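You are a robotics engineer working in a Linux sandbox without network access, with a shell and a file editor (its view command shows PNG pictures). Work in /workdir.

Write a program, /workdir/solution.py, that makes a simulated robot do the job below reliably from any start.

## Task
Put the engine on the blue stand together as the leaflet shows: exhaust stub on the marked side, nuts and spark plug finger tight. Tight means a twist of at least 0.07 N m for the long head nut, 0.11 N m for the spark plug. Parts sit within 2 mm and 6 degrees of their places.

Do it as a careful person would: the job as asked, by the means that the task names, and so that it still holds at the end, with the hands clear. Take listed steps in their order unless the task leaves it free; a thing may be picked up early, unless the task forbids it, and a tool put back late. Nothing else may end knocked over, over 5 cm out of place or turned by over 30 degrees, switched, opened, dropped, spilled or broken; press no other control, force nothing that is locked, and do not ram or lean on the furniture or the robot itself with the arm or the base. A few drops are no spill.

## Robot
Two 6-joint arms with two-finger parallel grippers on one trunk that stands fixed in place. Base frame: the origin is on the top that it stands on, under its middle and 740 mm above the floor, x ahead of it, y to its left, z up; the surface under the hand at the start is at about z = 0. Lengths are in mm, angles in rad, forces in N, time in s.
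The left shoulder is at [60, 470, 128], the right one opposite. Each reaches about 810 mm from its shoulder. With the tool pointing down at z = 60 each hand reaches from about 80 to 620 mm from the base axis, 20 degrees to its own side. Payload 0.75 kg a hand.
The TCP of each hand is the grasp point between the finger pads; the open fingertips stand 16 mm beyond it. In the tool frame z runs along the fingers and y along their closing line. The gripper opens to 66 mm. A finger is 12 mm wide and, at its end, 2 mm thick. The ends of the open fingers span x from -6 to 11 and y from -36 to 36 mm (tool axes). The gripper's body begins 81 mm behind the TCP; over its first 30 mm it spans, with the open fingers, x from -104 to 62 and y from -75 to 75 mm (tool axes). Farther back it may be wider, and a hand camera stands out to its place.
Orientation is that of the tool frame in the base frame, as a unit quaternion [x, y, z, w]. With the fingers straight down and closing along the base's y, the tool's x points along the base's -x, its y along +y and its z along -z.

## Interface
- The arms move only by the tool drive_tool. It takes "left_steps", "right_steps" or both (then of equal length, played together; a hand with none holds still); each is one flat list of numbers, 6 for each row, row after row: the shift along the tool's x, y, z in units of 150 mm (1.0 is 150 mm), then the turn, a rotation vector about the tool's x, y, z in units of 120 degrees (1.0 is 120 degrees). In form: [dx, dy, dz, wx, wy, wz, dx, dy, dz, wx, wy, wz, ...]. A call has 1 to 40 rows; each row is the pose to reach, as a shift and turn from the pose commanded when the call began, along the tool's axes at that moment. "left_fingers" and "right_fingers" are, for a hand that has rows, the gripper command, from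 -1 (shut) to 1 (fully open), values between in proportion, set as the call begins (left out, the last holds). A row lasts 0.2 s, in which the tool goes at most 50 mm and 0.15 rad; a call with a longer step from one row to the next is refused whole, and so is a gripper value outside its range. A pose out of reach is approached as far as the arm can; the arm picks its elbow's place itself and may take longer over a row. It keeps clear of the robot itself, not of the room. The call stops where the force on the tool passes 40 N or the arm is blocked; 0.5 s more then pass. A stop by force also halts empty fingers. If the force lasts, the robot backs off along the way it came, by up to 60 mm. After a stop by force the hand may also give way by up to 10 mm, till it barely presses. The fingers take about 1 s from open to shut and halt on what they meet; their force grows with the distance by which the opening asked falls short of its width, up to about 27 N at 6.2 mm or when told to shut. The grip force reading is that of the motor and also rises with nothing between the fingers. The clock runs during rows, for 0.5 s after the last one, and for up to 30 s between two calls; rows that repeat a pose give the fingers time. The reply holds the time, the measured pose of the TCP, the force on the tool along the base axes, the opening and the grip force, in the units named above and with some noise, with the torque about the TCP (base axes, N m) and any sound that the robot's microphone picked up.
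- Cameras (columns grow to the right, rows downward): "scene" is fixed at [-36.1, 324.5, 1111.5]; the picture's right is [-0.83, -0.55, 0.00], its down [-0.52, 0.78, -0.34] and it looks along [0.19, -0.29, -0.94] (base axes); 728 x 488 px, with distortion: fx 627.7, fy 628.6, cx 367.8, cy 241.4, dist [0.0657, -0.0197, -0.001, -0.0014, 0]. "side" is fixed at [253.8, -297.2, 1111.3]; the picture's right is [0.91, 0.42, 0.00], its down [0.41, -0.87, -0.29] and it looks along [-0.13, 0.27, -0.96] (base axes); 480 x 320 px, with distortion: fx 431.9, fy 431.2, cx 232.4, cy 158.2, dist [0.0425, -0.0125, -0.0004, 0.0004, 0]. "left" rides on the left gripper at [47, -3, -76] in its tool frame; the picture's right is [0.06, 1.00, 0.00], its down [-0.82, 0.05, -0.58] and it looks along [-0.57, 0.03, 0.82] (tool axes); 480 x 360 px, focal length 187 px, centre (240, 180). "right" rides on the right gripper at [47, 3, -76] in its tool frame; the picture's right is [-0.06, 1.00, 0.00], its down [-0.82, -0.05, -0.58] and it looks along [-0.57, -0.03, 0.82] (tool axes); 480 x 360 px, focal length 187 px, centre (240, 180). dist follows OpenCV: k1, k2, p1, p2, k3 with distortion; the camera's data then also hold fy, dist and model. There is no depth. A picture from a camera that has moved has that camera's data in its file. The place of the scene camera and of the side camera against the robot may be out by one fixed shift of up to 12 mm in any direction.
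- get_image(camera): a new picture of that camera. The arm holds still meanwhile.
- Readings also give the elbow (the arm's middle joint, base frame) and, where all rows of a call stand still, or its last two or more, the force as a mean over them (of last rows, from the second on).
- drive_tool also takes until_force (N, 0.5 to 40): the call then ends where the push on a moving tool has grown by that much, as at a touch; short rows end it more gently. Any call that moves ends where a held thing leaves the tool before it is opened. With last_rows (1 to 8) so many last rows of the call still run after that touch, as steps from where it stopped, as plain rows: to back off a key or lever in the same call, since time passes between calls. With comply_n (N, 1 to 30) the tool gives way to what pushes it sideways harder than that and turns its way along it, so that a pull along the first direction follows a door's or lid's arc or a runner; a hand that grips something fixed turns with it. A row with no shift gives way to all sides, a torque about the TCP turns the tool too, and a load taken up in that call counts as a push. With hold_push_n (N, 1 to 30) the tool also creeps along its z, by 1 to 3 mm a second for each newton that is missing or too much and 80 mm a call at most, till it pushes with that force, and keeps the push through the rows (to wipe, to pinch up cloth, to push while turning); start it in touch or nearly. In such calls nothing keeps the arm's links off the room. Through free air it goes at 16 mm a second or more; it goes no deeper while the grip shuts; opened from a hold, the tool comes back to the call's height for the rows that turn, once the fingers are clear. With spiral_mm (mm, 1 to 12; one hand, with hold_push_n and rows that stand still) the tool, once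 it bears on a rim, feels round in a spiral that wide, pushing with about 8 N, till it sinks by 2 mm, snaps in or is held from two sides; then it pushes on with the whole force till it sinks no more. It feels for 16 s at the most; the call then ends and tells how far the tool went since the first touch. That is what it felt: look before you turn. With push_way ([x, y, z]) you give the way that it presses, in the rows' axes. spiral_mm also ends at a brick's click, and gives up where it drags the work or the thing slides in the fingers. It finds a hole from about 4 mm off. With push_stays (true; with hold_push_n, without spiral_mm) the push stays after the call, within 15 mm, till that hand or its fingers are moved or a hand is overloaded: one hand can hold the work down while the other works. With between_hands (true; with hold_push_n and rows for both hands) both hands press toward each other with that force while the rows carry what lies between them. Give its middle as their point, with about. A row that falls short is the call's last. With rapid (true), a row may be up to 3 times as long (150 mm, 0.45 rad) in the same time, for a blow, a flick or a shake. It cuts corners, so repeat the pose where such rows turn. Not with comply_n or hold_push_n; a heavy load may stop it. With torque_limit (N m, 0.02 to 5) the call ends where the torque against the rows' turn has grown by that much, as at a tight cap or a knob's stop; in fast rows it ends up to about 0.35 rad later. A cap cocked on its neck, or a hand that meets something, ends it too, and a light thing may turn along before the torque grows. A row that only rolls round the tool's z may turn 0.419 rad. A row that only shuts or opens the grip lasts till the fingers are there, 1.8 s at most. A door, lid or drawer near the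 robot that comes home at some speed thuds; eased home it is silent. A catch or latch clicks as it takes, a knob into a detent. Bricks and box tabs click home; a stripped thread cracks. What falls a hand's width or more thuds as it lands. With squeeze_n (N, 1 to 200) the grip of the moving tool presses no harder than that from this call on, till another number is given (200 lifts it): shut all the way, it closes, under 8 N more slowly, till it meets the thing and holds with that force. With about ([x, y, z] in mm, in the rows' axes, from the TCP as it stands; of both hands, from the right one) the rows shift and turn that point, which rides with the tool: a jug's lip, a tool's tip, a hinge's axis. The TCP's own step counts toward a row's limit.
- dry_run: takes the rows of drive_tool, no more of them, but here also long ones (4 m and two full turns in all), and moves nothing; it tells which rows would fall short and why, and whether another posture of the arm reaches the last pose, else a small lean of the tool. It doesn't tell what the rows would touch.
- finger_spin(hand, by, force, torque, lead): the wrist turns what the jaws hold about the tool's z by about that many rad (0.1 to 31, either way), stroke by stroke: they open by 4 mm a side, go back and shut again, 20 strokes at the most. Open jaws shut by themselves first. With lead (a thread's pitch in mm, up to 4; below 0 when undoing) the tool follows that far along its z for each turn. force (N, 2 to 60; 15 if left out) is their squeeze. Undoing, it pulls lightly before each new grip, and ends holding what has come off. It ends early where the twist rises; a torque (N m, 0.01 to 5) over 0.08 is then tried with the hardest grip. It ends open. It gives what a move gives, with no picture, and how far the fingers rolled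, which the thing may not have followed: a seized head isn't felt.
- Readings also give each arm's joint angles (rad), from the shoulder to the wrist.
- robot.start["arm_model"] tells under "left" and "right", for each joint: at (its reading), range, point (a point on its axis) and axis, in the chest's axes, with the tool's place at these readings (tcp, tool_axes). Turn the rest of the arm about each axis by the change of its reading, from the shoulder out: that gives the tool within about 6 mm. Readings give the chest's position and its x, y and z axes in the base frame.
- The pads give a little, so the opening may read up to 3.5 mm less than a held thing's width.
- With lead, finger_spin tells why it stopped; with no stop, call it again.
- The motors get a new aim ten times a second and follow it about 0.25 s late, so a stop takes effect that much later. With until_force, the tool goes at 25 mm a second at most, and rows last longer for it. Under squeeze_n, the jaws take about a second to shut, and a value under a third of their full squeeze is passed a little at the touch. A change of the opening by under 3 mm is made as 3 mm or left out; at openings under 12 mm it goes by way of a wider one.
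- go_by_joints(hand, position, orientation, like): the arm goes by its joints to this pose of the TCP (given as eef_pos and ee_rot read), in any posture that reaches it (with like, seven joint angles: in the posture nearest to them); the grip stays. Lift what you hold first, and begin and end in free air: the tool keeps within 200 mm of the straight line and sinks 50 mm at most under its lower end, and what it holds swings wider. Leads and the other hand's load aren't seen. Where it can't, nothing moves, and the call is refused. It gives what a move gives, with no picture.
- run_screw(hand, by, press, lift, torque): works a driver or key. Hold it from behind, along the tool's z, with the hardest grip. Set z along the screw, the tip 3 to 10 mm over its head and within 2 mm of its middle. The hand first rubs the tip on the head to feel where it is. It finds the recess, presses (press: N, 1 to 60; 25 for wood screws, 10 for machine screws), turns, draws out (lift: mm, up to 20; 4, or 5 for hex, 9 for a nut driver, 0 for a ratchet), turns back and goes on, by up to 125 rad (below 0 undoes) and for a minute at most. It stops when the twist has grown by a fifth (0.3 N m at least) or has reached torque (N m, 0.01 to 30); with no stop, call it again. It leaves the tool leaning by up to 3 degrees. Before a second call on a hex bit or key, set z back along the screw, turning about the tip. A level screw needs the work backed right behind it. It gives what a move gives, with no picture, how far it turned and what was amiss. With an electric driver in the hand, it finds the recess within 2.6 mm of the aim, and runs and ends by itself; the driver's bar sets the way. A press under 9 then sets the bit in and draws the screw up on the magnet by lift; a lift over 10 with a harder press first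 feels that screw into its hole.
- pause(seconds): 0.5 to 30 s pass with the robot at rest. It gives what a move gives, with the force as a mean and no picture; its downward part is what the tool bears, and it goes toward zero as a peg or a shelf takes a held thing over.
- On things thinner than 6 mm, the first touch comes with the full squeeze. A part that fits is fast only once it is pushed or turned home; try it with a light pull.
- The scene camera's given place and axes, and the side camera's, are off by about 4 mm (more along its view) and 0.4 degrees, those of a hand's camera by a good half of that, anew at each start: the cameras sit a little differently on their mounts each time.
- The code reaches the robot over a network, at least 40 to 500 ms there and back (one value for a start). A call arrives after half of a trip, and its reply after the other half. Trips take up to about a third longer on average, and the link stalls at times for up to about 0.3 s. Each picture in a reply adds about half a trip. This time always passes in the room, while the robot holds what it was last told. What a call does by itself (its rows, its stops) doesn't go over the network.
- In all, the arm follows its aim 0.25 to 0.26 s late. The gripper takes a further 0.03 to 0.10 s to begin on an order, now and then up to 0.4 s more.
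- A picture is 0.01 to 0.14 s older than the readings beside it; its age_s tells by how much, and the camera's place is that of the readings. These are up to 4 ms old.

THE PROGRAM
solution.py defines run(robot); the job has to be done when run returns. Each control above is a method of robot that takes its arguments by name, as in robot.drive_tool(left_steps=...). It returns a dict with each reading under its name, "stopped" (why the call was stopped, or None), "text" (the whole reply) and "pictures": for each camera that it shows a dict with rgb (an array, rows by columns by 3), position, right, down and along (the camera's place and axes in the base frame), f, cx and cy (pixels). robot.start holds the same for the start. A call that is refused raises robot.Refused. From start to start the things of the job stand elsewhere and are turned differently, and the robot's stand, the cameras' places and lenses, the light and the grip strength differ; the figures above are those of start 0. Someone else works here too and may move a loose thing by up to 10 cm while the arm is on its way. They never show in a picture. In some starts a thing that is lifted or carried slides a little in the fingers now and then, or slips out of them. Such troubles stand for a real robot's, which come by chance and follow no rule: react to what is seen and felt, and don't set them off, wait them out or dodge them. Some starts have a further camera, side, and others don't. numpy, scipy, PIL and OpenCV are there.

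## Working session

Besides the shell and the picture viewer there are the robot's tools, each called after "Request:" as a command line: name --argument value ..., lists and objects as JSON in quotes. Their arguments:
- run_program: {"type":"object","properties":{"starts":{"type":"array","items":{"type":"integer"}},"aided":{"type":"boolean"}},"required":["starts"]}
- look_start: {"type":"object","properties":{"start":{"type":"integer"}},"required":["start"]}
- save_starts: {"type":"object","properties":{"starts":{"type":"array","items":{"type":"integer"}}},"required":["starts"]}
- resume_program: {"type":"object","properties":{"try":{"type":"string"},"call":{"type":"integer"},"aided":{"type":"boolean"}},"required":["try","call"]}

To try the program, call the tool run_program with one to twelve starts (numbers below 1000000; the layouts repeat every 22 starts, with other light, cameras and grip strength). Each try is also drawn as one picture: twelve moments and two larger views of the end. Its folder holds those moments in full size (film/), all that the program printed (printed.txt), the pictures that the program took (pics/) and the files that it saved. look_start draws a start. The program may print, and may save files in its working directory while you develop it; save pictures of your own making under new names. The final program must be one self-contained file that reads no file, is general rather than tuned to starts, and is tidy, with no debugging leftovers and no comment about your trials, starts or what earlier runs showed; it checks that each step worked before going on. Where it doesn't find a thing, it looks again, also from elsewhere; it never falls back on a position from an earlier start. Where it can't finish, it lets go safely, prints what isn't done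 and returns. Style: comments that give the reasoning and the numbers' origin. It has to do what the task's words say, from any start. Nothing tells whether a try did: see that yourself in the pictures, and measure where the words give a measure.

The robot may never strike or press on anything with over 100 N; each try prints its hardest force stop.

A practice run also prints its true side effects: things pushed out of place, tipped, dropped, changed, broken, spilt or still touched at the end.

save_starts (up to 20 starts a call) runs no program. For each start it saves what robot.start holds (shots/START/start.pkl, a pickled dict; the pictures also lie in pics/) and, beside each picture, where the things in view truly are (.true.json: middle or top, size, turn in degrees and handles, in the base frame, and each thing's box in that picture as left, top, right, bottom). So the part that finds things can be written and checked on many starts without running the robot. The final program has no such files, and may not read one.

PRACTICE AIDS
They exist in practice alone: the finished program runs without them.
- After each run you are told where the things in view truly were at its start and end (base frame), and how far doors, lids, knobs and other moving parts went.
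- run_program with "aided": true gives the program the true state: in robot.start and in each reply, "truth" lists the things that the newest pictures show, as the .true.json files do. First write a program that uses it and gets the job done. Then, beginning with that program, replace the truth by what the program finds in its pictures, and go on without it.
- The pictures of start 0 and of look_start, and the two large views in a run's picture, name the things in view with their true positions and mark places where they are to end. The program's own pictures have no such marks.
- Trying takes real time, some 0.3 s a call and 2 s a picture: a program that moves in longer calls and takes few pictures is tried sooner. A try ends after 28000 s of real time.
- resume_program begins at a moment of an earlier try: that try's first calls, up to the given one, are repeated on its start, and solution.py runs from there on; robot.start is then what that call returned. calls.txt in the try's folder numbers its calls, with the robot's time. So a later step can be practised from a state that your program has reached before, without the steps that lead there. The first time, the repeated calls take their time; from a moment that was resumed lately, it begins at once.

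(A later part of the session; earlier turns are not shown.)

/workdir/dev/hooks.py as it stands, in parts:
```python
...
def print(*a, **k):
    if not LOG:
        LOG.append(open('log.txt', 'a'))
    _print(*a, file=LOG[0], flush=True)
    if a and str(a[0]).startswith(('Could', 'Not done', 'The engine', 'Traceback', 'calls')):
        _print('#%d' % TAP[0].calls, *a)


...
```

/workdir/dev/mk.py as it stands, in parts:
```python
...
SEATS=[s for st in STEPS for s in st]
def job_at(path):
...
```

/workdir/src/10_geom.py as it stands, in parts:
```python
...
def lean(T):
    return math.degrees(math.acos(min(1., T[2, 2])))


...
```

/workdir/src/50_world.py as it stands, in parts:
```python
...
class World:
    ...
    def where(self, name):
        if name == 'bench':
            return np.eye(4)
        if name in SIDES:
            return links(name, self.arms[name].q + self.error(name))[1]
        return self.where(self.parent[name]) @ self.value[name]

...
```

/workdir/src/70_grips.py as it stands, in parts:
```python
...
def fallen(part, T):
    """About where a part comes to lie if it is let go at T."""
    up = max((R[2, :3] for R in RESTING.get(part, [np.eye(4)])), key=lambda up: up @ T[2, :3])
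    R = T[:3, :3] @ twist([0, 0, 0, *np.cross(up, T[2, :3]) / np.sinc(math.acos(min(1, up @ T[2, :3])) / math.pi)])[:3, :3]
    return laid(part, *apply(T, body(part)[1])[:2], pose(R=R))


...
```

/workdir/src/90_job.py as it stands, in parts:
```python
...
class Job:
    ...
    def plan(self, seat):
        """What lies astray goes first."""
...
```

```bash
cd /workdir; ls; wc -l src/*.py; ls runs | tail -15
```

```text
dev
pics
runs
shots
solution.py
src
start0
v
    91 src/10_geom.py
   121 src/20_shape.py
   287 src/25_parts.py
   256 src/30_view.py
   181 src/40_arm.py
   243 src/50_world.py
   123 src/60_hand.py
   250 src/70_grips.py
   121 src/72_blots.py
   263 src/75_scout.py
   280 src/80_fit.py
   200 src/85_screw.py
   201 src/90_job.py
  2617 total
035_start216
035_start217
035_start218
036_start311
036_start312
036_start314
036_start316
036_start318
036_start319
036_start321
036_start324
036_start325
036_start326
036_start327
036_start329
```

```bash
cd /workdir; cat src/70_grips.py; cat dev/mk.py
```

```text
# ------------------------------------------------------------------ grips

@dataclasses.dataclass
class Grip:
    """How a part is pinched. The tool may tilt about the closing line without spoiling the pinch."""
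    spot: tuple                    # the middle of the pinch, in the part's frame turned by one of the yaws
    width: float
    yaws: range                    # of the closing line, from the part's y
    period: int                    # the part fits its place again after this turn
    spare: float = 10.             # the fingers open this much wider
    pad: tuple = (4.2, 0, 12)      # the point of the pads that meets the spot: 4 mm in from the tips
    tilts: range = range(-45, 41, 5)
    fuss: float = 1 / 60           # the merit that each degree of tilt costs
    heavy: bool = False            # it has to be set down; a light part may slide down its stud by itself
    press: float = 11.             # how far the soft arm may be sent past a touch: about 1 N for each mm
    face: tuple = ('z', 0)         # turns the spot's frame, for a pinch from elsewhere than the top
    run: float = 7.                # the last of the way in goes along the fingers

    def holds(self):
        """The tool's possible poses in the part's frame."""
        for yaw, flip, tilt in itertools.product(self.yaws, (0, 180) if any(self.spot[:2]) else (0,), self.tilts):
            spot = turn('z', yaw) @ turn(*self.face) @ shift(*self.spot)
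            yield spot @ turn('z', flip) @ turn('y', tilt) @ DOWN @ shift(*np.negative(self.pad))

    def before(self, T):
        """Where the tool comes straight down, to end at T."""
        return T @ shift(0, 0, -self.run)


# Gaskets, cylinder and head are about as wide as the open jaws or wider, so one finger goes into their
# middle hole. A fingertip just fits the head's plug hole, if it stands nearly upright.
GRIPS = {
    'dowel': [Grip((0, 0, 9), 9.4, range(0, 360, 15), 15)],
    'base gasket': [Grip((0, 28.05, .75), 7.9, range(90, 360, 180), 90, press=6)],
    'cylinder': [Grip((0, 33, 78), 26, range(0, 360, 180), 360, spare=12, pad=(3, 0, 4), fuss=1 / 40, heavy=True)],
    'head gasket': [Grip((0, 26.25, .75), 11.5, range(90, 360, 180), 90, press=6)],
    'head': [Grip((0, (side + 4.4) / 2, 21), side - 4.4, range(yaw, 360, 180), 180, spare=7,
                  tilts=range(-25, 11, 5), fuss=1 / 10, heavy=True, press=8) for side, yaw in ((35, 90), (46, 0))],
    'washer': [Grip((0, 0, 1), 14.1, range(0, 360, 15), 15)],
    'nut': [Grip((0, 0, 12), 11, range(30, 360, 60), 15)],
    # On the plug, the jaws shut narrowest along the line of its visible corners.
    'plug': [Grip((0, 0, 27), 20.8, range(0, 360, 60), 15, tilts=range(-55, 46, 5))],
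}
# A tumbled cylinder or head is set upright by quarter turns on the bench. The cylinder is tipped onto its side by its
# spigot, swung round by its stub or fins, and stood up by its wall. The head is stood on edge by its hole, and then laid
# over by a pinch across its thickness.
TURNS = {
    'cylinder': [Grip((0, 0, -4), 44.4, range(0, 360, 90), 360, spare=14, tilts=range(-30, 31, 10), heavy=True, face=('y', 180), run=14),
                 Grip((-22, 0, 48), 20, range(270, 360, 90), 360, spare=14, tilts=range(-40, 41, 10), heavy=True, face=('y', 90), run=18)]
    + [Grip((0, 55.5, level), 45, yaws, 360, spare=12, tilts=range(-most, most + 1, 10), heavy=True, face=('x', 90), run=18)
       for level, yaws, most in ((35, range(90, 360, 180), 0), (42, range(180, 360, 180), 20))]
    + [Grip((0, (side + 20) / 2, 78), side - 20, range(yaw, 360, 180), 360, spare=14, pad=(3, 0, 2), tilts=range(-40, 41, 5), heavy=True, run=28)
       for side, yaw in ((35, 90), (46, 0))],
    'head': [dataclasses.replace(grip, spot=(0, grip.spot[1], -1), period=360, face=('y', 180), run=15) for grip in GRIPS['head']]
    + [Grip((0, 11, side - 10), 22, range(yaw, 360, 180), 360, spare=14, tilts=range(-30, 31, 10), heavy=True, face=('x', 90), run=28)
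       for side, yaw in ((35, 90), (46, 0))],
}
# These go over all four studs.
WIDE = ('base gasket', 'cylinder', 'head gasket', 'head')
# These are the same at both ends, so either end may go down.
LENGTHS = {'dowel': 15., 'nut': 19.5}


@dataclasses.dataclass(eq=False)
class Seat:
    """Where a kind of part belongs on some base; the heights count from that place."""
    kind: str
    base: str
    place: np.ndarray
    hover: float    # where it can be carried in
    entry: float    # where it first meets the base
    loose: float    # where it stays when let go: a threaded part stands on its first thread

    def holds(self, T):
        """Whether a part at T lies in this seat, as far as pictures can tell."""
        return math.dist(T[:3, 3], self.place[:3, 3] + (0, 0, self.loose)) < 2.5


def present_seat(world, name):
    """The seat that a waiting part is in. The board's pins stand 5 mm into the parts, the plug 12.5 mm in its socket."""
    entry = 12.5 if kind(name) == 'plug' and world.parent[name] == 'board' else 5
    return Seat(kind(name), world.parent[name], world.value[name], entry + 25, entry, 0)


def seat_at(part, x, y, z, meets=STUD_TOP, yaw=0, loose=0.):
    return Seat(part, 'crankcase', upright(x, y, z, yaw), max(STUD_TOP, meets) + 18 - z, meets - z, loose)


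GASKET = 1.25
CYLINDER_TOP = GASKET - SPIGOT + CYLINDER_HEIGHT
HEAD_TOP = CYLINDER_TOP + GASKET + HEAD_HEIGHT
# The leaflet's steps 2 to 9. Turned by -90 degrees, the cylinder has its stub over the mark,
# and the head's fins run as in the view from above. STUDS goes crosswise.
STEPS = [[seat_at('dowel', x, y, -6.5) for x, y in DOWEL_STUDS],
         [seat_at('base gasket', 0, 0, 0)],
         [seat_at('cylinder', 0, 0, GASKET - SPIGOT, STUD_TOP - SPIGOT, -90)],
         [seat_at('head gasket', 0, 0, CYLINDER_TOP)],
         [seat_at('head', 0, 0, CYLINDER_TOP + GASKET, yaw=-90)],
         [seat_at('washer', x, y, HEAD_TOP) for x, y in STUDS],
         [seat_at('nut', x, y, HEAD_TOP + 2, loose=5.5) for x, y in STUDS],
         [seat_at('plug', 0, 0, HEAD_TOP - 12, HEAD_TOP - 1.5, loose=6.2)]]


@dataclasses.dataclass
class Plan:
    name: str
    hand: Hand
    grip: Grip
    hold: np.ndarray    # the tool in the part's frame
    seat: Seat
    place: np.ndarray   # the part in the frame of the seat's base
    drop: float         # the height at which it has to be let go
    merit: float


def is_stray(world, name):
    """A small part that lies loose, off its pin or rest."""
    return world.parent[name] == 'bench' and name not in ('cylinder', 'head')


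# A hand can't lay these down flat, so it lets go where they are past their balance.
TIPPED = {'cylinder': [turn('y', 112), turn('y', -112), turn('x', -112)], 'head': [turn('x', 35), turn('y', 35)]}


def laid(part, x, y, R):
    """A part's pose when it touches the bench, turned by R, with its middle over x, y."""
    points, middle, _ = body(part)
    return shift(x, y, -apply(R, points - middle)[:, 2].min()) @ R @ shift(*-middle)


def fallen(part, T):
    """About where a part comes to lie if it is let go at T."""
    up = max((R[2, :3] for R in RESTING.get(part, [np.eye(4)])), key=lambda up: up @ T[2, :3])
    R = T[:3, :3] @ twist([0, 0, 0, *np.cross(up, T[2, :3]) / np.sinc(math.acos(min(1, up @ T[2, :3])) / math.pi)])[:3, :3]
    return laid(part, *apply(T, body(part)[1])[:2], pose(R=R))


def bench_seats(world, name):
    """The free places of the bench, in each of the ways in which a part may be laid down there."""
    part, solids = kind(name), stacked(world.covers('bench', [name, *SIDES]))
    rests = [R for R in RESTING.get(part, [np.eye(4)])[:4] + TIPPED.get(part, []) if lean(R) < min(120, lean(world.where(name)) + 20)]
    return [Seat(part, 'bench', laid(part, x, y, turn('z', yaw) @ rest), 40, 7, 0)
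            for x in range(110, 480, 60) for y in range(-420, 421, 60) if distance([(x, y, 6)], solids) > body(part)[2] + 15
            for rest in rests for yaw in range(0, 360, 30)]


def headroom(world, name):
    """At 80 mm the fingers pass over whatever may have been pushed near since the last look. Up on the engine, reach is short."""
    return 80 if world.where(name)[2, 3] < DECK / 2 else 30


class Planner:
    """Weighs the ways in which one hand can bring a part to one of some seats with one grip."""

    def __init__(self, hand, name, seats, grip):
        self.hand, self.name, self.seats, self.grip = hand, name, seats, grip
        self.base, self.engine = hand.world.where(seats[0].base), hand.world.where('crankcase')
        self.room = hand.room(grip.width + grip.spare, skip=[name, *SIDES], laden=False)
        self.fingers = gripper_shape(grip.width).placed(inv(hand.world.value[hand.camera]))
        self.weighed = {}

    def ease(self, T, heights, due=3.):
        """At most 1: the least of the joints' slack and the clearance along a rise, each by its due."""
        worst = 1.
        for h in heights:
            q = self.hand.reading(shift(0, 0, h) @ T)
            if (worst := min(worst, slack(q) / 3)) <= 0 or (worst := min(worst, (self.room.at(q) - .9) / due)) <= 0:
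                break
        return worst

    def placing(self, seat, T):
        """Merit and drop, if the tool were at T with the part seated."""
        drop = seat.entry - 4
        merit = self.ease(T, (drop, seat.entry, seat.hover))
        if merit <= 0:
            return -math.inf, 0
        if seat.base == 'bench':
            return self.laying(seat, T), 0
        while drop > seat.loose:
            q = self.hand.reading(shift(0, 0, max(seat.loose, drop - 2)) @ T)
            if slack(q) < .75 or self.room.at(q) < (1.6 if self.grip.heavy else 5):
                break
            drop = max(seat.loose, drop - 2)
        over = shift(0, 0, seat.entry) @ T
        # A nearly stretched arm holds its height poorly.
        bent = min(1.5, (self.hand.reading(over)[2] - 22) / 25)
        return merit + bent + self.hand.shows(over, 'crankcase', self.engine, self.fingers) - drop / 50, drop

    def laying(self, seat, T):
        """On the bench, the nearer to upright and the shorter the way, the better."""
        ease = self.ease(self.grip.before(T), (3, 40))
        if ease <= 0:
            return -math.inf
        way = gap(seat.place, self.hand.world.where(self.name))[0]
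        # A heavy part swings about the closing line unless its middle hangs under that line.
        lever = abs(np.cross(T[:3, 1], apply(seat.place, body(seat.kind)[1]) - apply(T, self.grip.pad))[2]) * self.grip.heavy
        return ease - lean(seat.place) / 20 - way / 300 - lever / 12 - self.cramp(T) - lean(T @ DOWN) / 90

    def onward(self, hold, merit=0.):
        """The plans for a part that is held so."""
        for seat in self.seats:
            for spin in range(0, 360, 360 if seat.base == 'bench' else self.grip.period):
                place = seat.place @ turn('z', spin)
                T = self.base @ place @ hold
                key = seat, T.round(1).tobytes()
                if key not in self.weighed:
                    self.weighed[key] = self.placing(seat, T)
                more, drop = self.weighed[key]
                if more > -math.inf:
                    yield Plan(self.name, self.hand, self.grip, hold, seat, place, drop, merit + more)

    def stray_holds(self, part):
        """A dropped part lies right on a top, so the fingertips go down to that top and no farther.

        If it lies on its side, the tool tilts far toward one end, so that it can later stand the part up.
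        """
        grip, world = self.grip, self.hand.world
        if lean(part) > 45:
            grip = dataclasses.replace(grip, yaws=range(0, 360, 10), tilts=[*range(-90, -44, 5), *range(45, 91, 5)])
        elif grip.period == 90:
            grip = dataclasses.replace(grip, yaws=range(0, 360, 90))
        for hold in grip.holds():
            T, spot = part @ hold, apply(part @ hold, grip.pad)
            if abs(T[2, 1]) < .52:
                level = spot[2] - world.height(self.name, [spot])
                T = shift(0, 0, max(0, level + .2 - apply(T, gripper_shape(grip.width).skin)[:, 2].min())) @ T
                # Of a tilted fingertip, only the lower corner reaches a flat part.
                if apply(inv(T), spot)[2] > 15.5:
                    corner = min(apply(T, [(0, 0, 15.8), (8.3, 0, 15.8)]), key=lambda point: point[2])
                    T = shift(*(spot - corner)[:2]) @ T
                yield inv(part) @ T

    def cramp(self, T):
        """0 to 1: the robot ends a move where the gripper comes within about 90 mm of the axis of an arm's foot."""
        x, y, z = apply(T, gripper_shape(0).skin).T
        return float(np.clip(10 - np.hypot(x - 60, abs(y) - 470)[z < 175].min(initial=100) / 10, 0, 1))

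    def plans(self):
        part, top = self.hand.world.where(self.name), headroom(self.hand.world, self.name)
        stray = is_stray(self.hand.world, self.name)
        for hold in self.stray_holds(part) if stray else self.grip.holds():
            before = self.grip.before(part @ hold)
            # Higher up, the hand is less exact, and only the gripper's body can be near something.
            taking = min(self.ease(part @ hold, (3 * stray, 15)), self.ease(before, (15,)), self.ease(before, (top / 2, top), top / 8))
            if taking > 0:
                # With a sloping closing line, the upper fingertip gets less far round a dropped part.
                taking -= self.cramp(part @ hold) + lean(part @ hold @ DOWN) * self.grip.fuss + 4 * stray * abs((part @ hold)[2, 1])
                yield from self.onward(hold, taking)
from dbg import *
import zlib,base64,time,io,contextlib
globals().update(load())
SEATS=[s for st in STEPS for s in st]
def job_at(path):
    b=open(path,'rb').read()
    try: m=pickle.loads(b)
    except Exception: m=pickle.loads(zlib.decompress(b))
    class R: start=dict(pickle.load(open('/workdir/shots/0/start.pkl','rb')),pictures=m['pictures'])
    job=Job(R); W=job.world; st=m['state']
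    for k in('parent','value','slot','last_q'): setattr(W,k,dict(st[k]))
    W.cov=st['cov'].astype(float)
    for s,a in W.arms.items(): vars(a).update(st['arms'][s])
    own=m['own']; job.fitted={SEATS[k]:n for k,n in own['fitted'].items()}; job.homes={n:Seat(*h) for n,h in own.get('old',{}).items()}
    for s,h in job.hands.items(): h.home=m['homes'][s]
    return job
if __name__=='__main__':
    job=job_at(sys.argv[1]); W=job.world; name=sys.argv[2]; P=W.where(name)
    print('axes x',P[:3,0].round(2),'y',P[:3,1].round(2),'z',P[:3,2].round(2),'mid',apply(P,body(kind(name))[1]).round())
    for n in ('leaflet','head','crankcase'): print(n,W.where(n)[:3,3].round(),round(heading(W.where(n))))
    seats=bench_seats(W,name)
    for hand in job.hands.values():
        for g in TURNS[name]:
            pl=Planner(hand,name,seats,g); c=collections.Counter(); ok=[]
            for hold in g.holds():
                T=P@hold
                if T[2,2]>.3: c['up']+=1; continue
                why='ok'
                for U,h in ((T,0),(T,15),(g.before(T),15),(g.before(T),40),(g.before(T),80)):
                    q=hand.reading(shift(0,0,h)@U)
                    if slack(q)<=0: why='reach%d'%h; break
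                    if pl.room.at(q)<.9: why='room%d'%h; break
                c[why]+=1
                if why=='ok': ok.append(hold)
            print(hand.side,g.spot,dict(c),'onward',sum(1 for h in ok[:3] for _ in pl.onward(h)),flush=True)
```

```bash
cd /workdir; cat src/90_job.py src/80_fit.py
```

```text
# ------------------------------------------------------------------ the job

class Job:
    """Works through the leaflet; after any trouble it takes stock and goes on from there."""

    def __init__(self, robot):
        self.robot = robot
        self.world = World({side: Arm(robot, side) for side in SIDES})
        self.hands = {side: Hand(self.world, side) for side in SIDES}
        self.scout = Scout(robot, self.world, self.hands)
        self.calibrated, self.fitted, self.tight = set(), {}, set()
        self.homes, self.lost, self.failed = {}, {}, []
        self.failures, self.attempts = collections.Counter(), collections.Counter()

    def use(self, hand):
        """Clear the other arm away; with both at home, check that nothing has been moved."""
        if any(other.away() for other in self.hands.values() if other is not hand):
            self.scout.compare(self.scout.overview())

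    def calibrate(self, hand):
        self.use(hand)
        self.scout.calibrate(hand)
        self.calibrated.add(hand.side)

    def plans(self, names, seats, grips=GRIPS):
        for hand, name in itertools.product(self.hands.values(), names if seats else ()):
            for grip in grips[kind(name)]:
                yield from Planner(hand, name, seats, grip).plans()

    def merit(self, plan):
        """Grips that have failed before count less."""
        return plan.merit - 1.5 * sum((old.name, old.hand) == (plan.name, plan.hand) and gap(old.hold, plan.hold)[1] < 25
                                      for old in self.failed)

    def best(self, names, seat):
        return max(self.plans(names, [seat]), key=self.merit, default=None)

    def detour(self, name, goals, grips, least=-math.inf):
        """The best plan that lays a part on the bench, so that a next one of more than the least merit brings it to a goal."""
        world, place = self.world, self.world.where(name)
        plans = sorted(self.plans([name], bench_seats(world, name), grips), key=self.merit, reverse=True)
        kept, tried = (world.parent[name], world.value[name]), set()
        try:
            for plan in plans:
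                if plan.seat not in tried and len(tried) < 250:
                    tried.add(plan.seat)
                    world.parent[name], world.value[name] = 'bench', fallen(kind(name), plan.place)
                    if grips is TURNS and lean(plan.place) < 45 or any(self.merit(onward) > least for onward in self.plans([name], goals, grips)):
                        return plan
        finally:
            world.parent[name], world.value[name] = kept
        # From upside down, any quarter turn helps.
        return next((plan for plan in plans if lean(plan.place) < lean(place) - 45), None)

    def rescue(self, name, seat):
        """If no one grip brings a part to its seat, it goes by way of its old place or of the bench."""
        world = self.world
        if name in TURNS and lean(world.where(name)) > 30:
            return self.detour(name, [goal for goal in bench_seats(world, name) if lean(goal.place) < 45], TURNS)
        for goal in [seat] if name in TURNS else [seat, self.homes[name]]:
            plan = self.best([name], goal)
            if not plan and seat.kind in LENGTHS and lean(world.where(name)) > 45:
                world.put(name, 'bench', world.where(name) @ shift(0, 0, LENGTHS[seat.kind]) @ FLIPPED, spread(1.5, 3))
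                plan = self.best([name], goal)
            if plan and self.merit(plan) == plan.merit:
                return plan
        plan = self.best([name], seat)
        return self.detour(name, [seat], GRIPS, plan.merit if plan else -math.inf) or plan

    def plan(self, seat):
        """What lies astray goes first."""
        world = self.world
        waiting = [name for name in world.things() if kind(name) == seat.kind and name not in self.fitted.values()]
        for name in waiting:
            home = self.homes.setdefault(name, present_seat(world, name))
            if name in TURNS or world.parent[name] != home.base or max(gap(world.value[name], home.place)) > 15:
                if plan := self.rescue(name, seat):
                    return plan
        return self.best([name for name in waiting if lean(world.where(name)) < 30], seat)

    def fit(self, seat):
        world = self.world
        if seat.kind == 'cylinder' and world.parent['cylinder'] == 'bench' and lean(world.where('cylinder')) < 30:
            self.scout.orient()
        plan = self.plan(seat)
        if plan is None:
            raise Trouble(f'no hand reaches both the {seat.kind} and its place')
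        print('plan', plan.name, plan.hand.side, plan.seat.base, plan.place[:3, 3], 'lean %.0f drop %.1f merit %.2f slant %.0f %.0f' % (lean(plan.place), plan.drop, plan.merit, lean(world.where(plan.name) @ plan.hold @ DOWN), lean(plan.place @ plan.hold @ DOWN)), plan.grip.spot)
        self.use(plan.hand)
        fitting = Fitting(plan)
        try:
            sure = fitting.run()
        except Trouble as trouble:
            # A part that has been moved, or has slipped, tells nothing against the usual grip.
            if fitting.stray or fitting.tumbled or fitting.returned or not isinstance(trouble, Lost):
                self.failed.append(plan)
            raise
        if plan.seat.base == 'bench':
            spot = apply(world.where(plan.name), body(seat.kind)[1]) * (1, 1, 0)
            if not (sure := self.scout.inspect(plan.name, spot)):
                self.lost[plan.name] = spot[:2]
        if not sure:
            raise Lost(plan.name)
        if plan.seat is seat:
            self.fitted[seat] = plan.name

    def lies_at(self, name, seat):
        """Whether a part has fallen into a seat or, if it is a wide one, onto the studs' tops."""
        sigma = spread((.6, .6, 1.5), (1, 1, 17 if seat.kind in THREADS else 1))
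        return (self.scout.confirm(name, seat.base, shift(0, 0, seat.loose) @ seat.place, sigma, spread((.7, .7, 7), (4, 4, 2)))
                or name in WIDE and seat.base == 'crankcase' and self.scout.confirm(
                    name, seat.base, shift(0, 0, seat.entry) @ seat.place, spread((7, 7, 1), (1.5, 1.5, 8)), spread((4, 4, 4), (9, 9, 4))))

    def find(self, name):
        """A part that left the fingers near a seat is sought there first, then by its colour, then in the other seats."""
        world, scout = self.world, self.scout
        if kind(name) not in PAINT or name not in self.lost:
            return scout.search(name)
        step = next((step for step in STEPS if any(seat not in self.fitted for seat in step)), [])
        seats = [seat for seat in step if seat.kind == kind(name) and seat not in self.fitted]

        def way(seat):
            return math.dist(self.lost[name], (world.where(seat.base) @ seat.place)[:2, 3])

        # Only a small part bounces far.
        seats = [seat for seat in seats if way(seat) < 100] if name in STANDING else sorted([*seats, self.homes[name]], key=way)
        if not (any(self.lies_at(name, seat) for seat in seats if way(seat) < 60) or scout.hunt(name, self.lost[name])
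                or any(self.lies_at(name, seat) for seat in seats if way(seat) >= 60)):
            if name not in STANDING:
                raise Lost(name)
            scout.search(name)
        del self.lost[name]
        for seat in seats:
            T = inv(world.where(seat.base) @ seat.place) @ world.where(name)
            square = abs(wrap(heading(T), GRIPS[seat.kind][0].period)) < 8 and lean(T) < 25
            # What hangs on its studs is taken again if it is heavy; else the next part pushes it home.
            if square and math.hypot(*T[:2, 3]) < 4 and T[2, 3] < (2.5 if name in STANDING else seat.entry - 1):
                if world.parent[name] != seat.base:
                    world.put(name, seat.base, shift(0, 0, seat.loose) @ seat.place, spread(1, (1, 1, 17)))
                self.fitted.update({seat: name} if seat in step else {})

    def screw(self, seat):
        screwing = Screwing(self.world, self.hands.values(), self.fitted[seat], seat)
        print('stance', screwing.hand.side, round(lean(screwing.slant)), screwing.first, screwing.last)
        self.use(screwing.hand)
        screwing.run()
        self.tight.add(seat)

    def tasks(self):
        """What is still to do, in order: words, action, and what it acts on."""
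        for name in dict.fromkeys([*STANDING, *self.lost]):
            # The leaflet matters only as a thing to keep off.
            if not self.world.known(name) and not (name == 'leaflet' and self.failures[name]):
                yield f'find the {kind(name)}', self.find, name
        for side, hand in self.hands.items():
            if side not in self.calibrated:
                yield f'look at the engine with the {side} hand', self.calibrate, hand
        for step in STEPS:
            yield from ((f'put on a {seat.kind}', self.fit, seat) for seat in step if seat not in self.fitted)
            yield from ((f'tighten a {seat.kind}', self.screw, seat) for seat in step if seat.kind in THREADS and seat not in self.tight)

    def take_stock(self, trouble):
        """Let go, rise clear, and strike out what can no longer be relied on."""
        world = self.world
        gone = [trouble.name] if isinstance(trouble, Lost) else []
        for name in gone + [name for side in SIDES for name in world.carried_by(side)]:
            if world.known(name):
                self.lost[name] = world.where(name)[:2, 3]
            world.forget(name)
            self.fitted = {seat: other for seat, other in self.fitted.items() if other != name}
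        for hand in self.hands.values():
            if hand.away():
                hand.arm.fingers(max(20, hand.arm.width + 8 * hand.arm.gripping()), relax=True)
                hand.back_off()

    def work(self):
        while task := next(self.tasks(), None):
            words, action, what = task
            try:
                action(what)
            except (Trouble, self.robot.Refused) as trouble:
                print(f'Could not {words}: {trouble}.')
                self.take_stock(trouble)
                self.failures[what] += 1
            self.attempts[what] += 1
            # Setting a tumbled part upright takes several rounds, and it may slip more than once.
            if self.failures[what] > (2 if action == self.find else 5) or self.attempts[what] > 12:
                break


def run(robot):
    job = Job(robot)
    job.scout.survey()
    job.work()
    for hand in job.hands.values():
        with contextlib.suppress(Trouble, robot.Refused):
            hand.go_home()
    left = [words for words, _, _ in job.tasks()]
    print('Not done: ' + '; '.join(left) + '.' if left else 'The engine is together.')


# ------------------------------------------------------------------ putting a part on

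class Fitting:
    """Brings one part from where it waits to its seat."""

    def __init__(self, plan):
        self.plan, self.name, self.grip, self.part = plan, plan.name, plan.grip, plan.seat.kind
        self.hand, self.arm, self.world = plan.hand, plan.hand.arm, plan.hand.world
        self.origin, self.stray = present_seat(self.world, self.name), is_stray(self.world, self.name)
        self.loose = self.origin.base if self.origin.base in ('board', 'rest') else self.name
        self.pinch, self.tumbled, self.returned = self.grip.width, self.grip not in GRIPS[self.part], False

    def grasp(self):
        return self.world.where(self.name) @ self.plan.hold

    def spy(self, mm):
        """Find the waiting part, and first what it lies on, which may have been nudged by mm."""
        world, hand, load = self.world, self.hand, self.world.carried_by(self.loose)
        world.loosen(self.loose, level_spread(world.where(self.loose), mm, mm))
        hand.snap()
        share = hand.see(self.loose, load, jump=level_spread(world.where(self.loose), 6, 5))
        # A small or tumbled part shows too few edges to be called missing here; the fingers will tell.
        if share < .4 and not self.stray and not self.tumbled:
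            raise Lost(self.loose)
        if self.name != self.loose:
            hand.see(self.name)

    def take(self):
        world, hand, grip = self.world, self.hand, self.grip
        self.arm.fingers(grip.width + grip.spare)
        hand.go(shift(0, 0, headroom(world, self.name)) @ grip.before(self.grasp()))
        self.spy(1.5)
        hand.slide(shift(0, 0, 15) @ grip.before(self.grasp()))
        self.spy(.3)
        for _ in range(5):
            # On the run along the fingers, all joints come to move the way that they end.
            goal = self.grasp()
            path = [shift(0, 0, h) @ grip.before(goal) for h in (8, 5, 2)]
            path += [goal @ shift(0, 0, -d) for d in (*np.arange(grip.run, 5, -4), 5, 3, 1.5, 0)]
            if self.stray or self.tumbled or self.name == 'head':
                # Here the fingertips go down till they touch.
                hand.follow(path + [shift(0, 0, -4 * self.stray) @ goal], until_force=8, free=False)
            elif not hand.follow(path) and self.arm.stopped != 'out of reach':
                raise Trouble(f'the hand was stopped on its way to the {self.part}')
            self.spy(1.5)
            miss = apply(inv(self.grasp()) @ hand.tool(), grip.pad) - grip.pad
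            print('take miss', miss)
            if self.stray:
                # Having touched the top, the fingers are as low as they can get.
                down = hand.tool()[2, :3]
                miss = miss - down * np.clip(miss @ down, -4, 4)
            if (abs(miss) < np.add((2.2, 2.5, 1.8), self.tumbled)).all():
                break
            hand.slide(grip.before(hand.tool()), free=False)
            hand.lift(12)
            self.spy(1)
        else:
            raise Trouble(f'the fingers did not get round the {self.part}')
        self.arm.fingers(0)
        self.pinch = self.arm.width
        if not self.held():
            raise Lost(self.name)
        # The pads give, so the opening reads up to 3.5 mm less than the part's width; a tilted finger in a round hole makes it more.
        if not -3.5 < self.pinch - grip.width < (grip.spare / 2 if grip.heavy else 3) + 3 * self.tumbled:
            raise Trouble(f'the fingers shut to {self.pinch} mm, which is not the {self.part}')
        world.follow()
        # A hexagon that was taken by its corners rolls onto its flats.
        world.hand_over(self.name, hand.side, spread(1.2, (3, 3, 15) if self.stray else 2))
        hand.look(self.name, 'bench')

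    def held(self):
        return self.arm.width > self.grip.width / 3

    def offset(self):
        """How far the part is from its place, in the axes of the seat's base."""
        return (inv(self.world.where(self.plan.seat.base)) @ self.world.where(self.name))[:3, 3] - self.plan.place[:3, 3]

    def height(self):
        return self.offset()[2]

    def aside(self):
        return math.hypot(*self.offset()[:2])

    def goal(self, height=0.):
        """The tool's pose that holds the part so far over its seat."""
        return self.world.where(self.plan.seat.base) @ shift(0, 0, height) @ self.plan.place @ inv(self.world.value[self.name])

    def look(self, **options):
        return self.hand.look(self.name, self.plan.seat.base, **options)

    def watch(self, mm=.3, degrees=1.5):
        """Follow the held part, which may have moved so much in the fingers, or slid much farther."""
        if not self.held():
            raise Lost(self.name)
        # Between the pads it slides mostly along its own axis, and swings about the closing line (y).
        hold = inv(self.world.value[self.name])
        pinch = upright(*apply(hold, self.grip.pad), math.degrees(math.atan2(-hold[0, 1], hold[1, 1])))
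        self.world.loosen(self.name, scatter(spread((.6 * mm, .3 * mm, mm), (degrees / 2, degrees, degrees / 2)), pinch))
        if (share := self.look(jump=scatter(spread((1.2, .4, 3.5), (3, 7, 3)), pinch))) < .5 and self.grip.heavy:
            # A wrong pose still finds about 0.3 of its edges.
            self.find_swing(max(.35, share + .1))

    def find_swing(self, least):
        """A heavy part may swing far about the closing line; try all such swings in the last picture."""
        world, hand = self.world, self.hand
        mount, pinch = world.value[hand.camera], inv(world.value[self.name]) @ shift(*self.grip.pad)
        ways, covers = scatter(spread(1.5, (2, 4, 2)), pinch), world.covers(hand.camera, [self.name])
        shape = world.shape(self.name).thinned(700)
        swings = [inv(mount) @ shift(*self.grip.pad) @ turn('y', angle) @ inv(pinch) for angle in range(-50, 51, 10)]
        T, share, _ = max((hand.view.find(shape, T, ways @ ways.T, covers) for T in swings), key=lambda fit: fit[1])
        print('swing', least, share, lean(world.where(self.name)), lean(hand.tool() @ mount @ T))
        if share > least:
            world.put(self.name, hand.side, mount @ T, ways / 2)
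            hand.see(self.name)

    def replan(self):
        """After a slide in the fingers, the planned pose of the tool may be out of reach or collide."""
        hold = inv(self.world.value[self.name])
        if max(np.divide(gap(hold @ shift(*self.grip.pad), self.plan.hold @ shift(*self.grip.pad)), (3.5, 6))) < 1:
            return False
        plans = list(Planner(self.hand, self.name, [self.plan.seat], self.grip).onward(hold))
        if not plans and self.plan.seat.base == 'bench':
            plans = Planner(self.hand, self.name, bench_seats(self.world, self.name), self.grip).onward(hold)
        plan = max(plans, key=lambda plan: plan.merit, default=None)
        print('replan', untwist(inv(self.plan.hold) @ hold) / spread(1, 1), plan and plan.drop)
        if plan is None:
            raise Trouble(f'the {self.part} has slid too far in the fingers')
        self.plan = plan
        return True

    def rise(self):
        """Straight up, off the pin or the studs."""
        x, y, z = (inv(self.world.where('crankcase')) @ self.world.where(self.name))[:3, 3]
        if math.hypot(x, y) < 60 and z > -20:
            self.hand.lift(max(1, STUD_TOP + 18 - z), free=False)
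        else:
            self.hand.lift(40)

    def carry(self):
        self.rise()
        self.watch(.4, 2)
        if self.grip.heavy and not min(self.pinch, self.grip.width) - 1.5 < self.arm.width < self.pinch + 1.5:
            raise Trouble(f'the {self.part} is slipping')
        self.replan()
        for _ in range(3):
            self.hand.go(self.goal(self.plan.seat.hover))
            self.watch(1, 3)
            if not self.replan():
                break

    def press(self, poses):
        """Where the arm is stiff, a few millimetres past a touch would press hard."""
        self.hand.follow(poses, free=False, until_force=20)
        self.watch(.5, 3)

    def wiggle(self, height, radius):
        """Go round twice while pressing on, which frees the joints and lets the chamfers guide the part."""
        ring = [shift(radius * math.cos(a), radius * math.sin(a)) for a in np.arange(16) * math.pi / 4]
        self.press([way @ self.goal(height) for way in ring + [np.eye(4)]])
        print('wiggle', self.offset(), self.arm.force)

    def line_up(self):
        """Come to rest just over the entry; the joints are most exact after a short run in one way."""
        entry = self.plan.seat.entry
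        for allowed in (1.8, 2.2, 2.6, 3):
            self.hand.slide(self.goal(entry + 13), free=False)
            self.hand.sink(self.goal(entry), (10, 7, 4.5))
            self.watch()
            print('over', self.offset() - (0, 0, entry))
            if self.aside() < allowed:
                return
        raise Trouble(f'the {self.part} could not be lined up')

    def caught(self):
        """A light pull: a part that doesn't come up has caught on its stud or thread."""
        before = self.height()
        self.hand.lift(9, free=False)
        print('pull', before, self.height(), self.arm.force)
        return self.height() < before + 2.5

    def set_on(self):
        """Bring the part down through the seat's entry."""
        entry, press = self.plan.seat.entry, self.grip.press
        # The studs' chamfers are 2 mm long.
        inside = entry - np.clip(entry - self.plan.drop - 1.5, 2.3, 3.2)
        for _ in range(5):
            if self.replan():
                self.carry()
            self.line_up()
            self.press([self.goal(entry + h) for h in (3.5, 2.5, 1.6, .9, .2, -.5, -1.2, -2, -3, -4.5, -6)])
            print('after', self.offset() - (0, 0, entry), self.arm.force)
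            for depth, radius in ((3 + press / 2, 1.2), (press, 2.2)):
                if self.height() > inside:
                    self.wiggle(entry - depth, radius)
            if self.height() <= inside and self.aside() < 2.5 or self.caught():
                return
        raise Trouble(f'the {self.part} did not go on')

    def lower(self):
        """Down the studs, 30 mm between looks; what sticks on the way is wiggled."""
        drop, stalls = self.plan.drop, 0
        while (height := self.height()) > drop + 1.5 and stalls < 3:
            aim = max(drop, height - 30)
            self.hand.sink(self.goal(), np.linspace(height, aim, 2 + int((height - aim) / 5))[1:], free=False, until_force=14)
            self.watch()
            print('lower', aim, self.offset(), self.arm.force)
            if self.height() > height - 1.5:
                # A light part that sits on its stud finds the rest of the way best by itself.
                if not self.grip.heavy or self.height() < drop + 3:
                    return
                stalls += 1
                self.wiggle(self.height() - self.grip.press, .8 * stalls)

    def let_go(self):
        """Open and rise clear; gives whether the part is sure to lie in its place."""
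        world, hand, seat, height = self.world, self.hand, self.plan.seat, self.height()
        clear = hand.tool()[2, 3] + seat.hover - height
        self.arm.fingers(self.grip.width + self.grip.spare, relax=True)
        world.put(self.name, seat.base, shift(0, 0, seat.loose) @ self.plan.place, spread((.5, .5, 1.5), (1, 1, 4 if seat.loose else 1)))
        share = self.look()
        hand.slide(hand.tool() @ shift(0, 0, -7), free=False)
        hand.lift(max(10, clear - hand.tool()[2, 3]))
        share = max(share, self.look())
        print('clear', self.offset(), share)
        # A light part that has gone well down its stud can't have left it, even if it is hidden now.
        return not self.grip.heavy and height < seat.entry - 15 or share >= enough(self.name) and seat.holds(world.value[self.name])

    def lay_down(self):
        """On the bench it goes by touch; where the part then lies is for the cameras to find."""
        world, hand = self.world, self.hand
        # If there is no way to the place, it is set down where it hangs.
        with contextlib.suppress(Trouble):
            for _ in range(1 + self.grip.heavy):
                if self.grip.heavy:
                    self.watch(1, 3)
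                    self.replan()
                hand.go(self.goal(self.plan.seat.hover))
        height = max(0, world.height(self.name, apply(world.where(self.name), SHAPES[self.part].skin)))
        heights = [*np.arange(height - 8, 17, -8), *np.arange(min(16, height), -9 if self.grip.heavy else -3, -2)]
        hand.sink(shift(0, 0, -height) @ hand.tool(), heights, free=False, until_force=8)
        self.arm.fingers(self.arm.width + self.grip.spare, relax=True)
        world.hand_over(self.name, 'bench', spread(3, 3))
        hand.slide(self.grip.before(hand.tool()), pace=4, free=False)
        hand.lift(40, free=False)

    def put_back(self):
        """Set the part down where it was taken from."""
        if self.aside() < 10:
            self.rise()
        self.plan, self.returned = dataclasses.replace(self.plan, seat=self.origin, place=self.origin.place, drop=0), True
        if self.origin.base == 'bench':
            self.lay_down()
            raise Lost(self.name)
        self.hand.go(self.goal(self.origin.hover))
        with contextlib.suppress(Trouble):
            self.set_on()
        if not self.let_go():
            raise Lost(self.name)

    def run(self):
        """Gives whether the part is sure to lie in its place."""
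        self.take()
        if self.plan.seat.base == 'bench':
            self.rise()
            self.lay_down()
            return False
        try:
            self.carry()
            self.set_on()
        except Trouble:
            if not self.held():
                raise Lost(self.name) from None
            self.put_back()
            raise
        # What leaves the fingers now slides down the stud by itself.
        with contextlib.suppress(Lost):
            self.lower()
        return self.let_go()
```

```bash
cd /workdir/dev; cat > mk2.py <<'EOF'
from mk import *
job=job_at(sys.argv[1]); W=job.world; name=sys.argv[2]
seat=[s for s in SEATS if s.kind==name][0]
t=time.time(); 
for rnd in range(4):
    p=job.plan(seat)
    print(round(time.time()-t), p and (p.hand.side,p.grip.spot,p.seat.base,p.place[:3,3].round(),round(lean(p.place)),round(p.merit,2)),flush=True)
    if not p or p.seat is seat: break
    W.parent[name],W.value[name]='bench',fallen(name,p.place)
    print(' now lean',lean(W.where(name)))
EOF
timeout 550 python3 mk2.py ../runs/036_start326/mark_0143.pkl cylinder
```

```text
1 None
```

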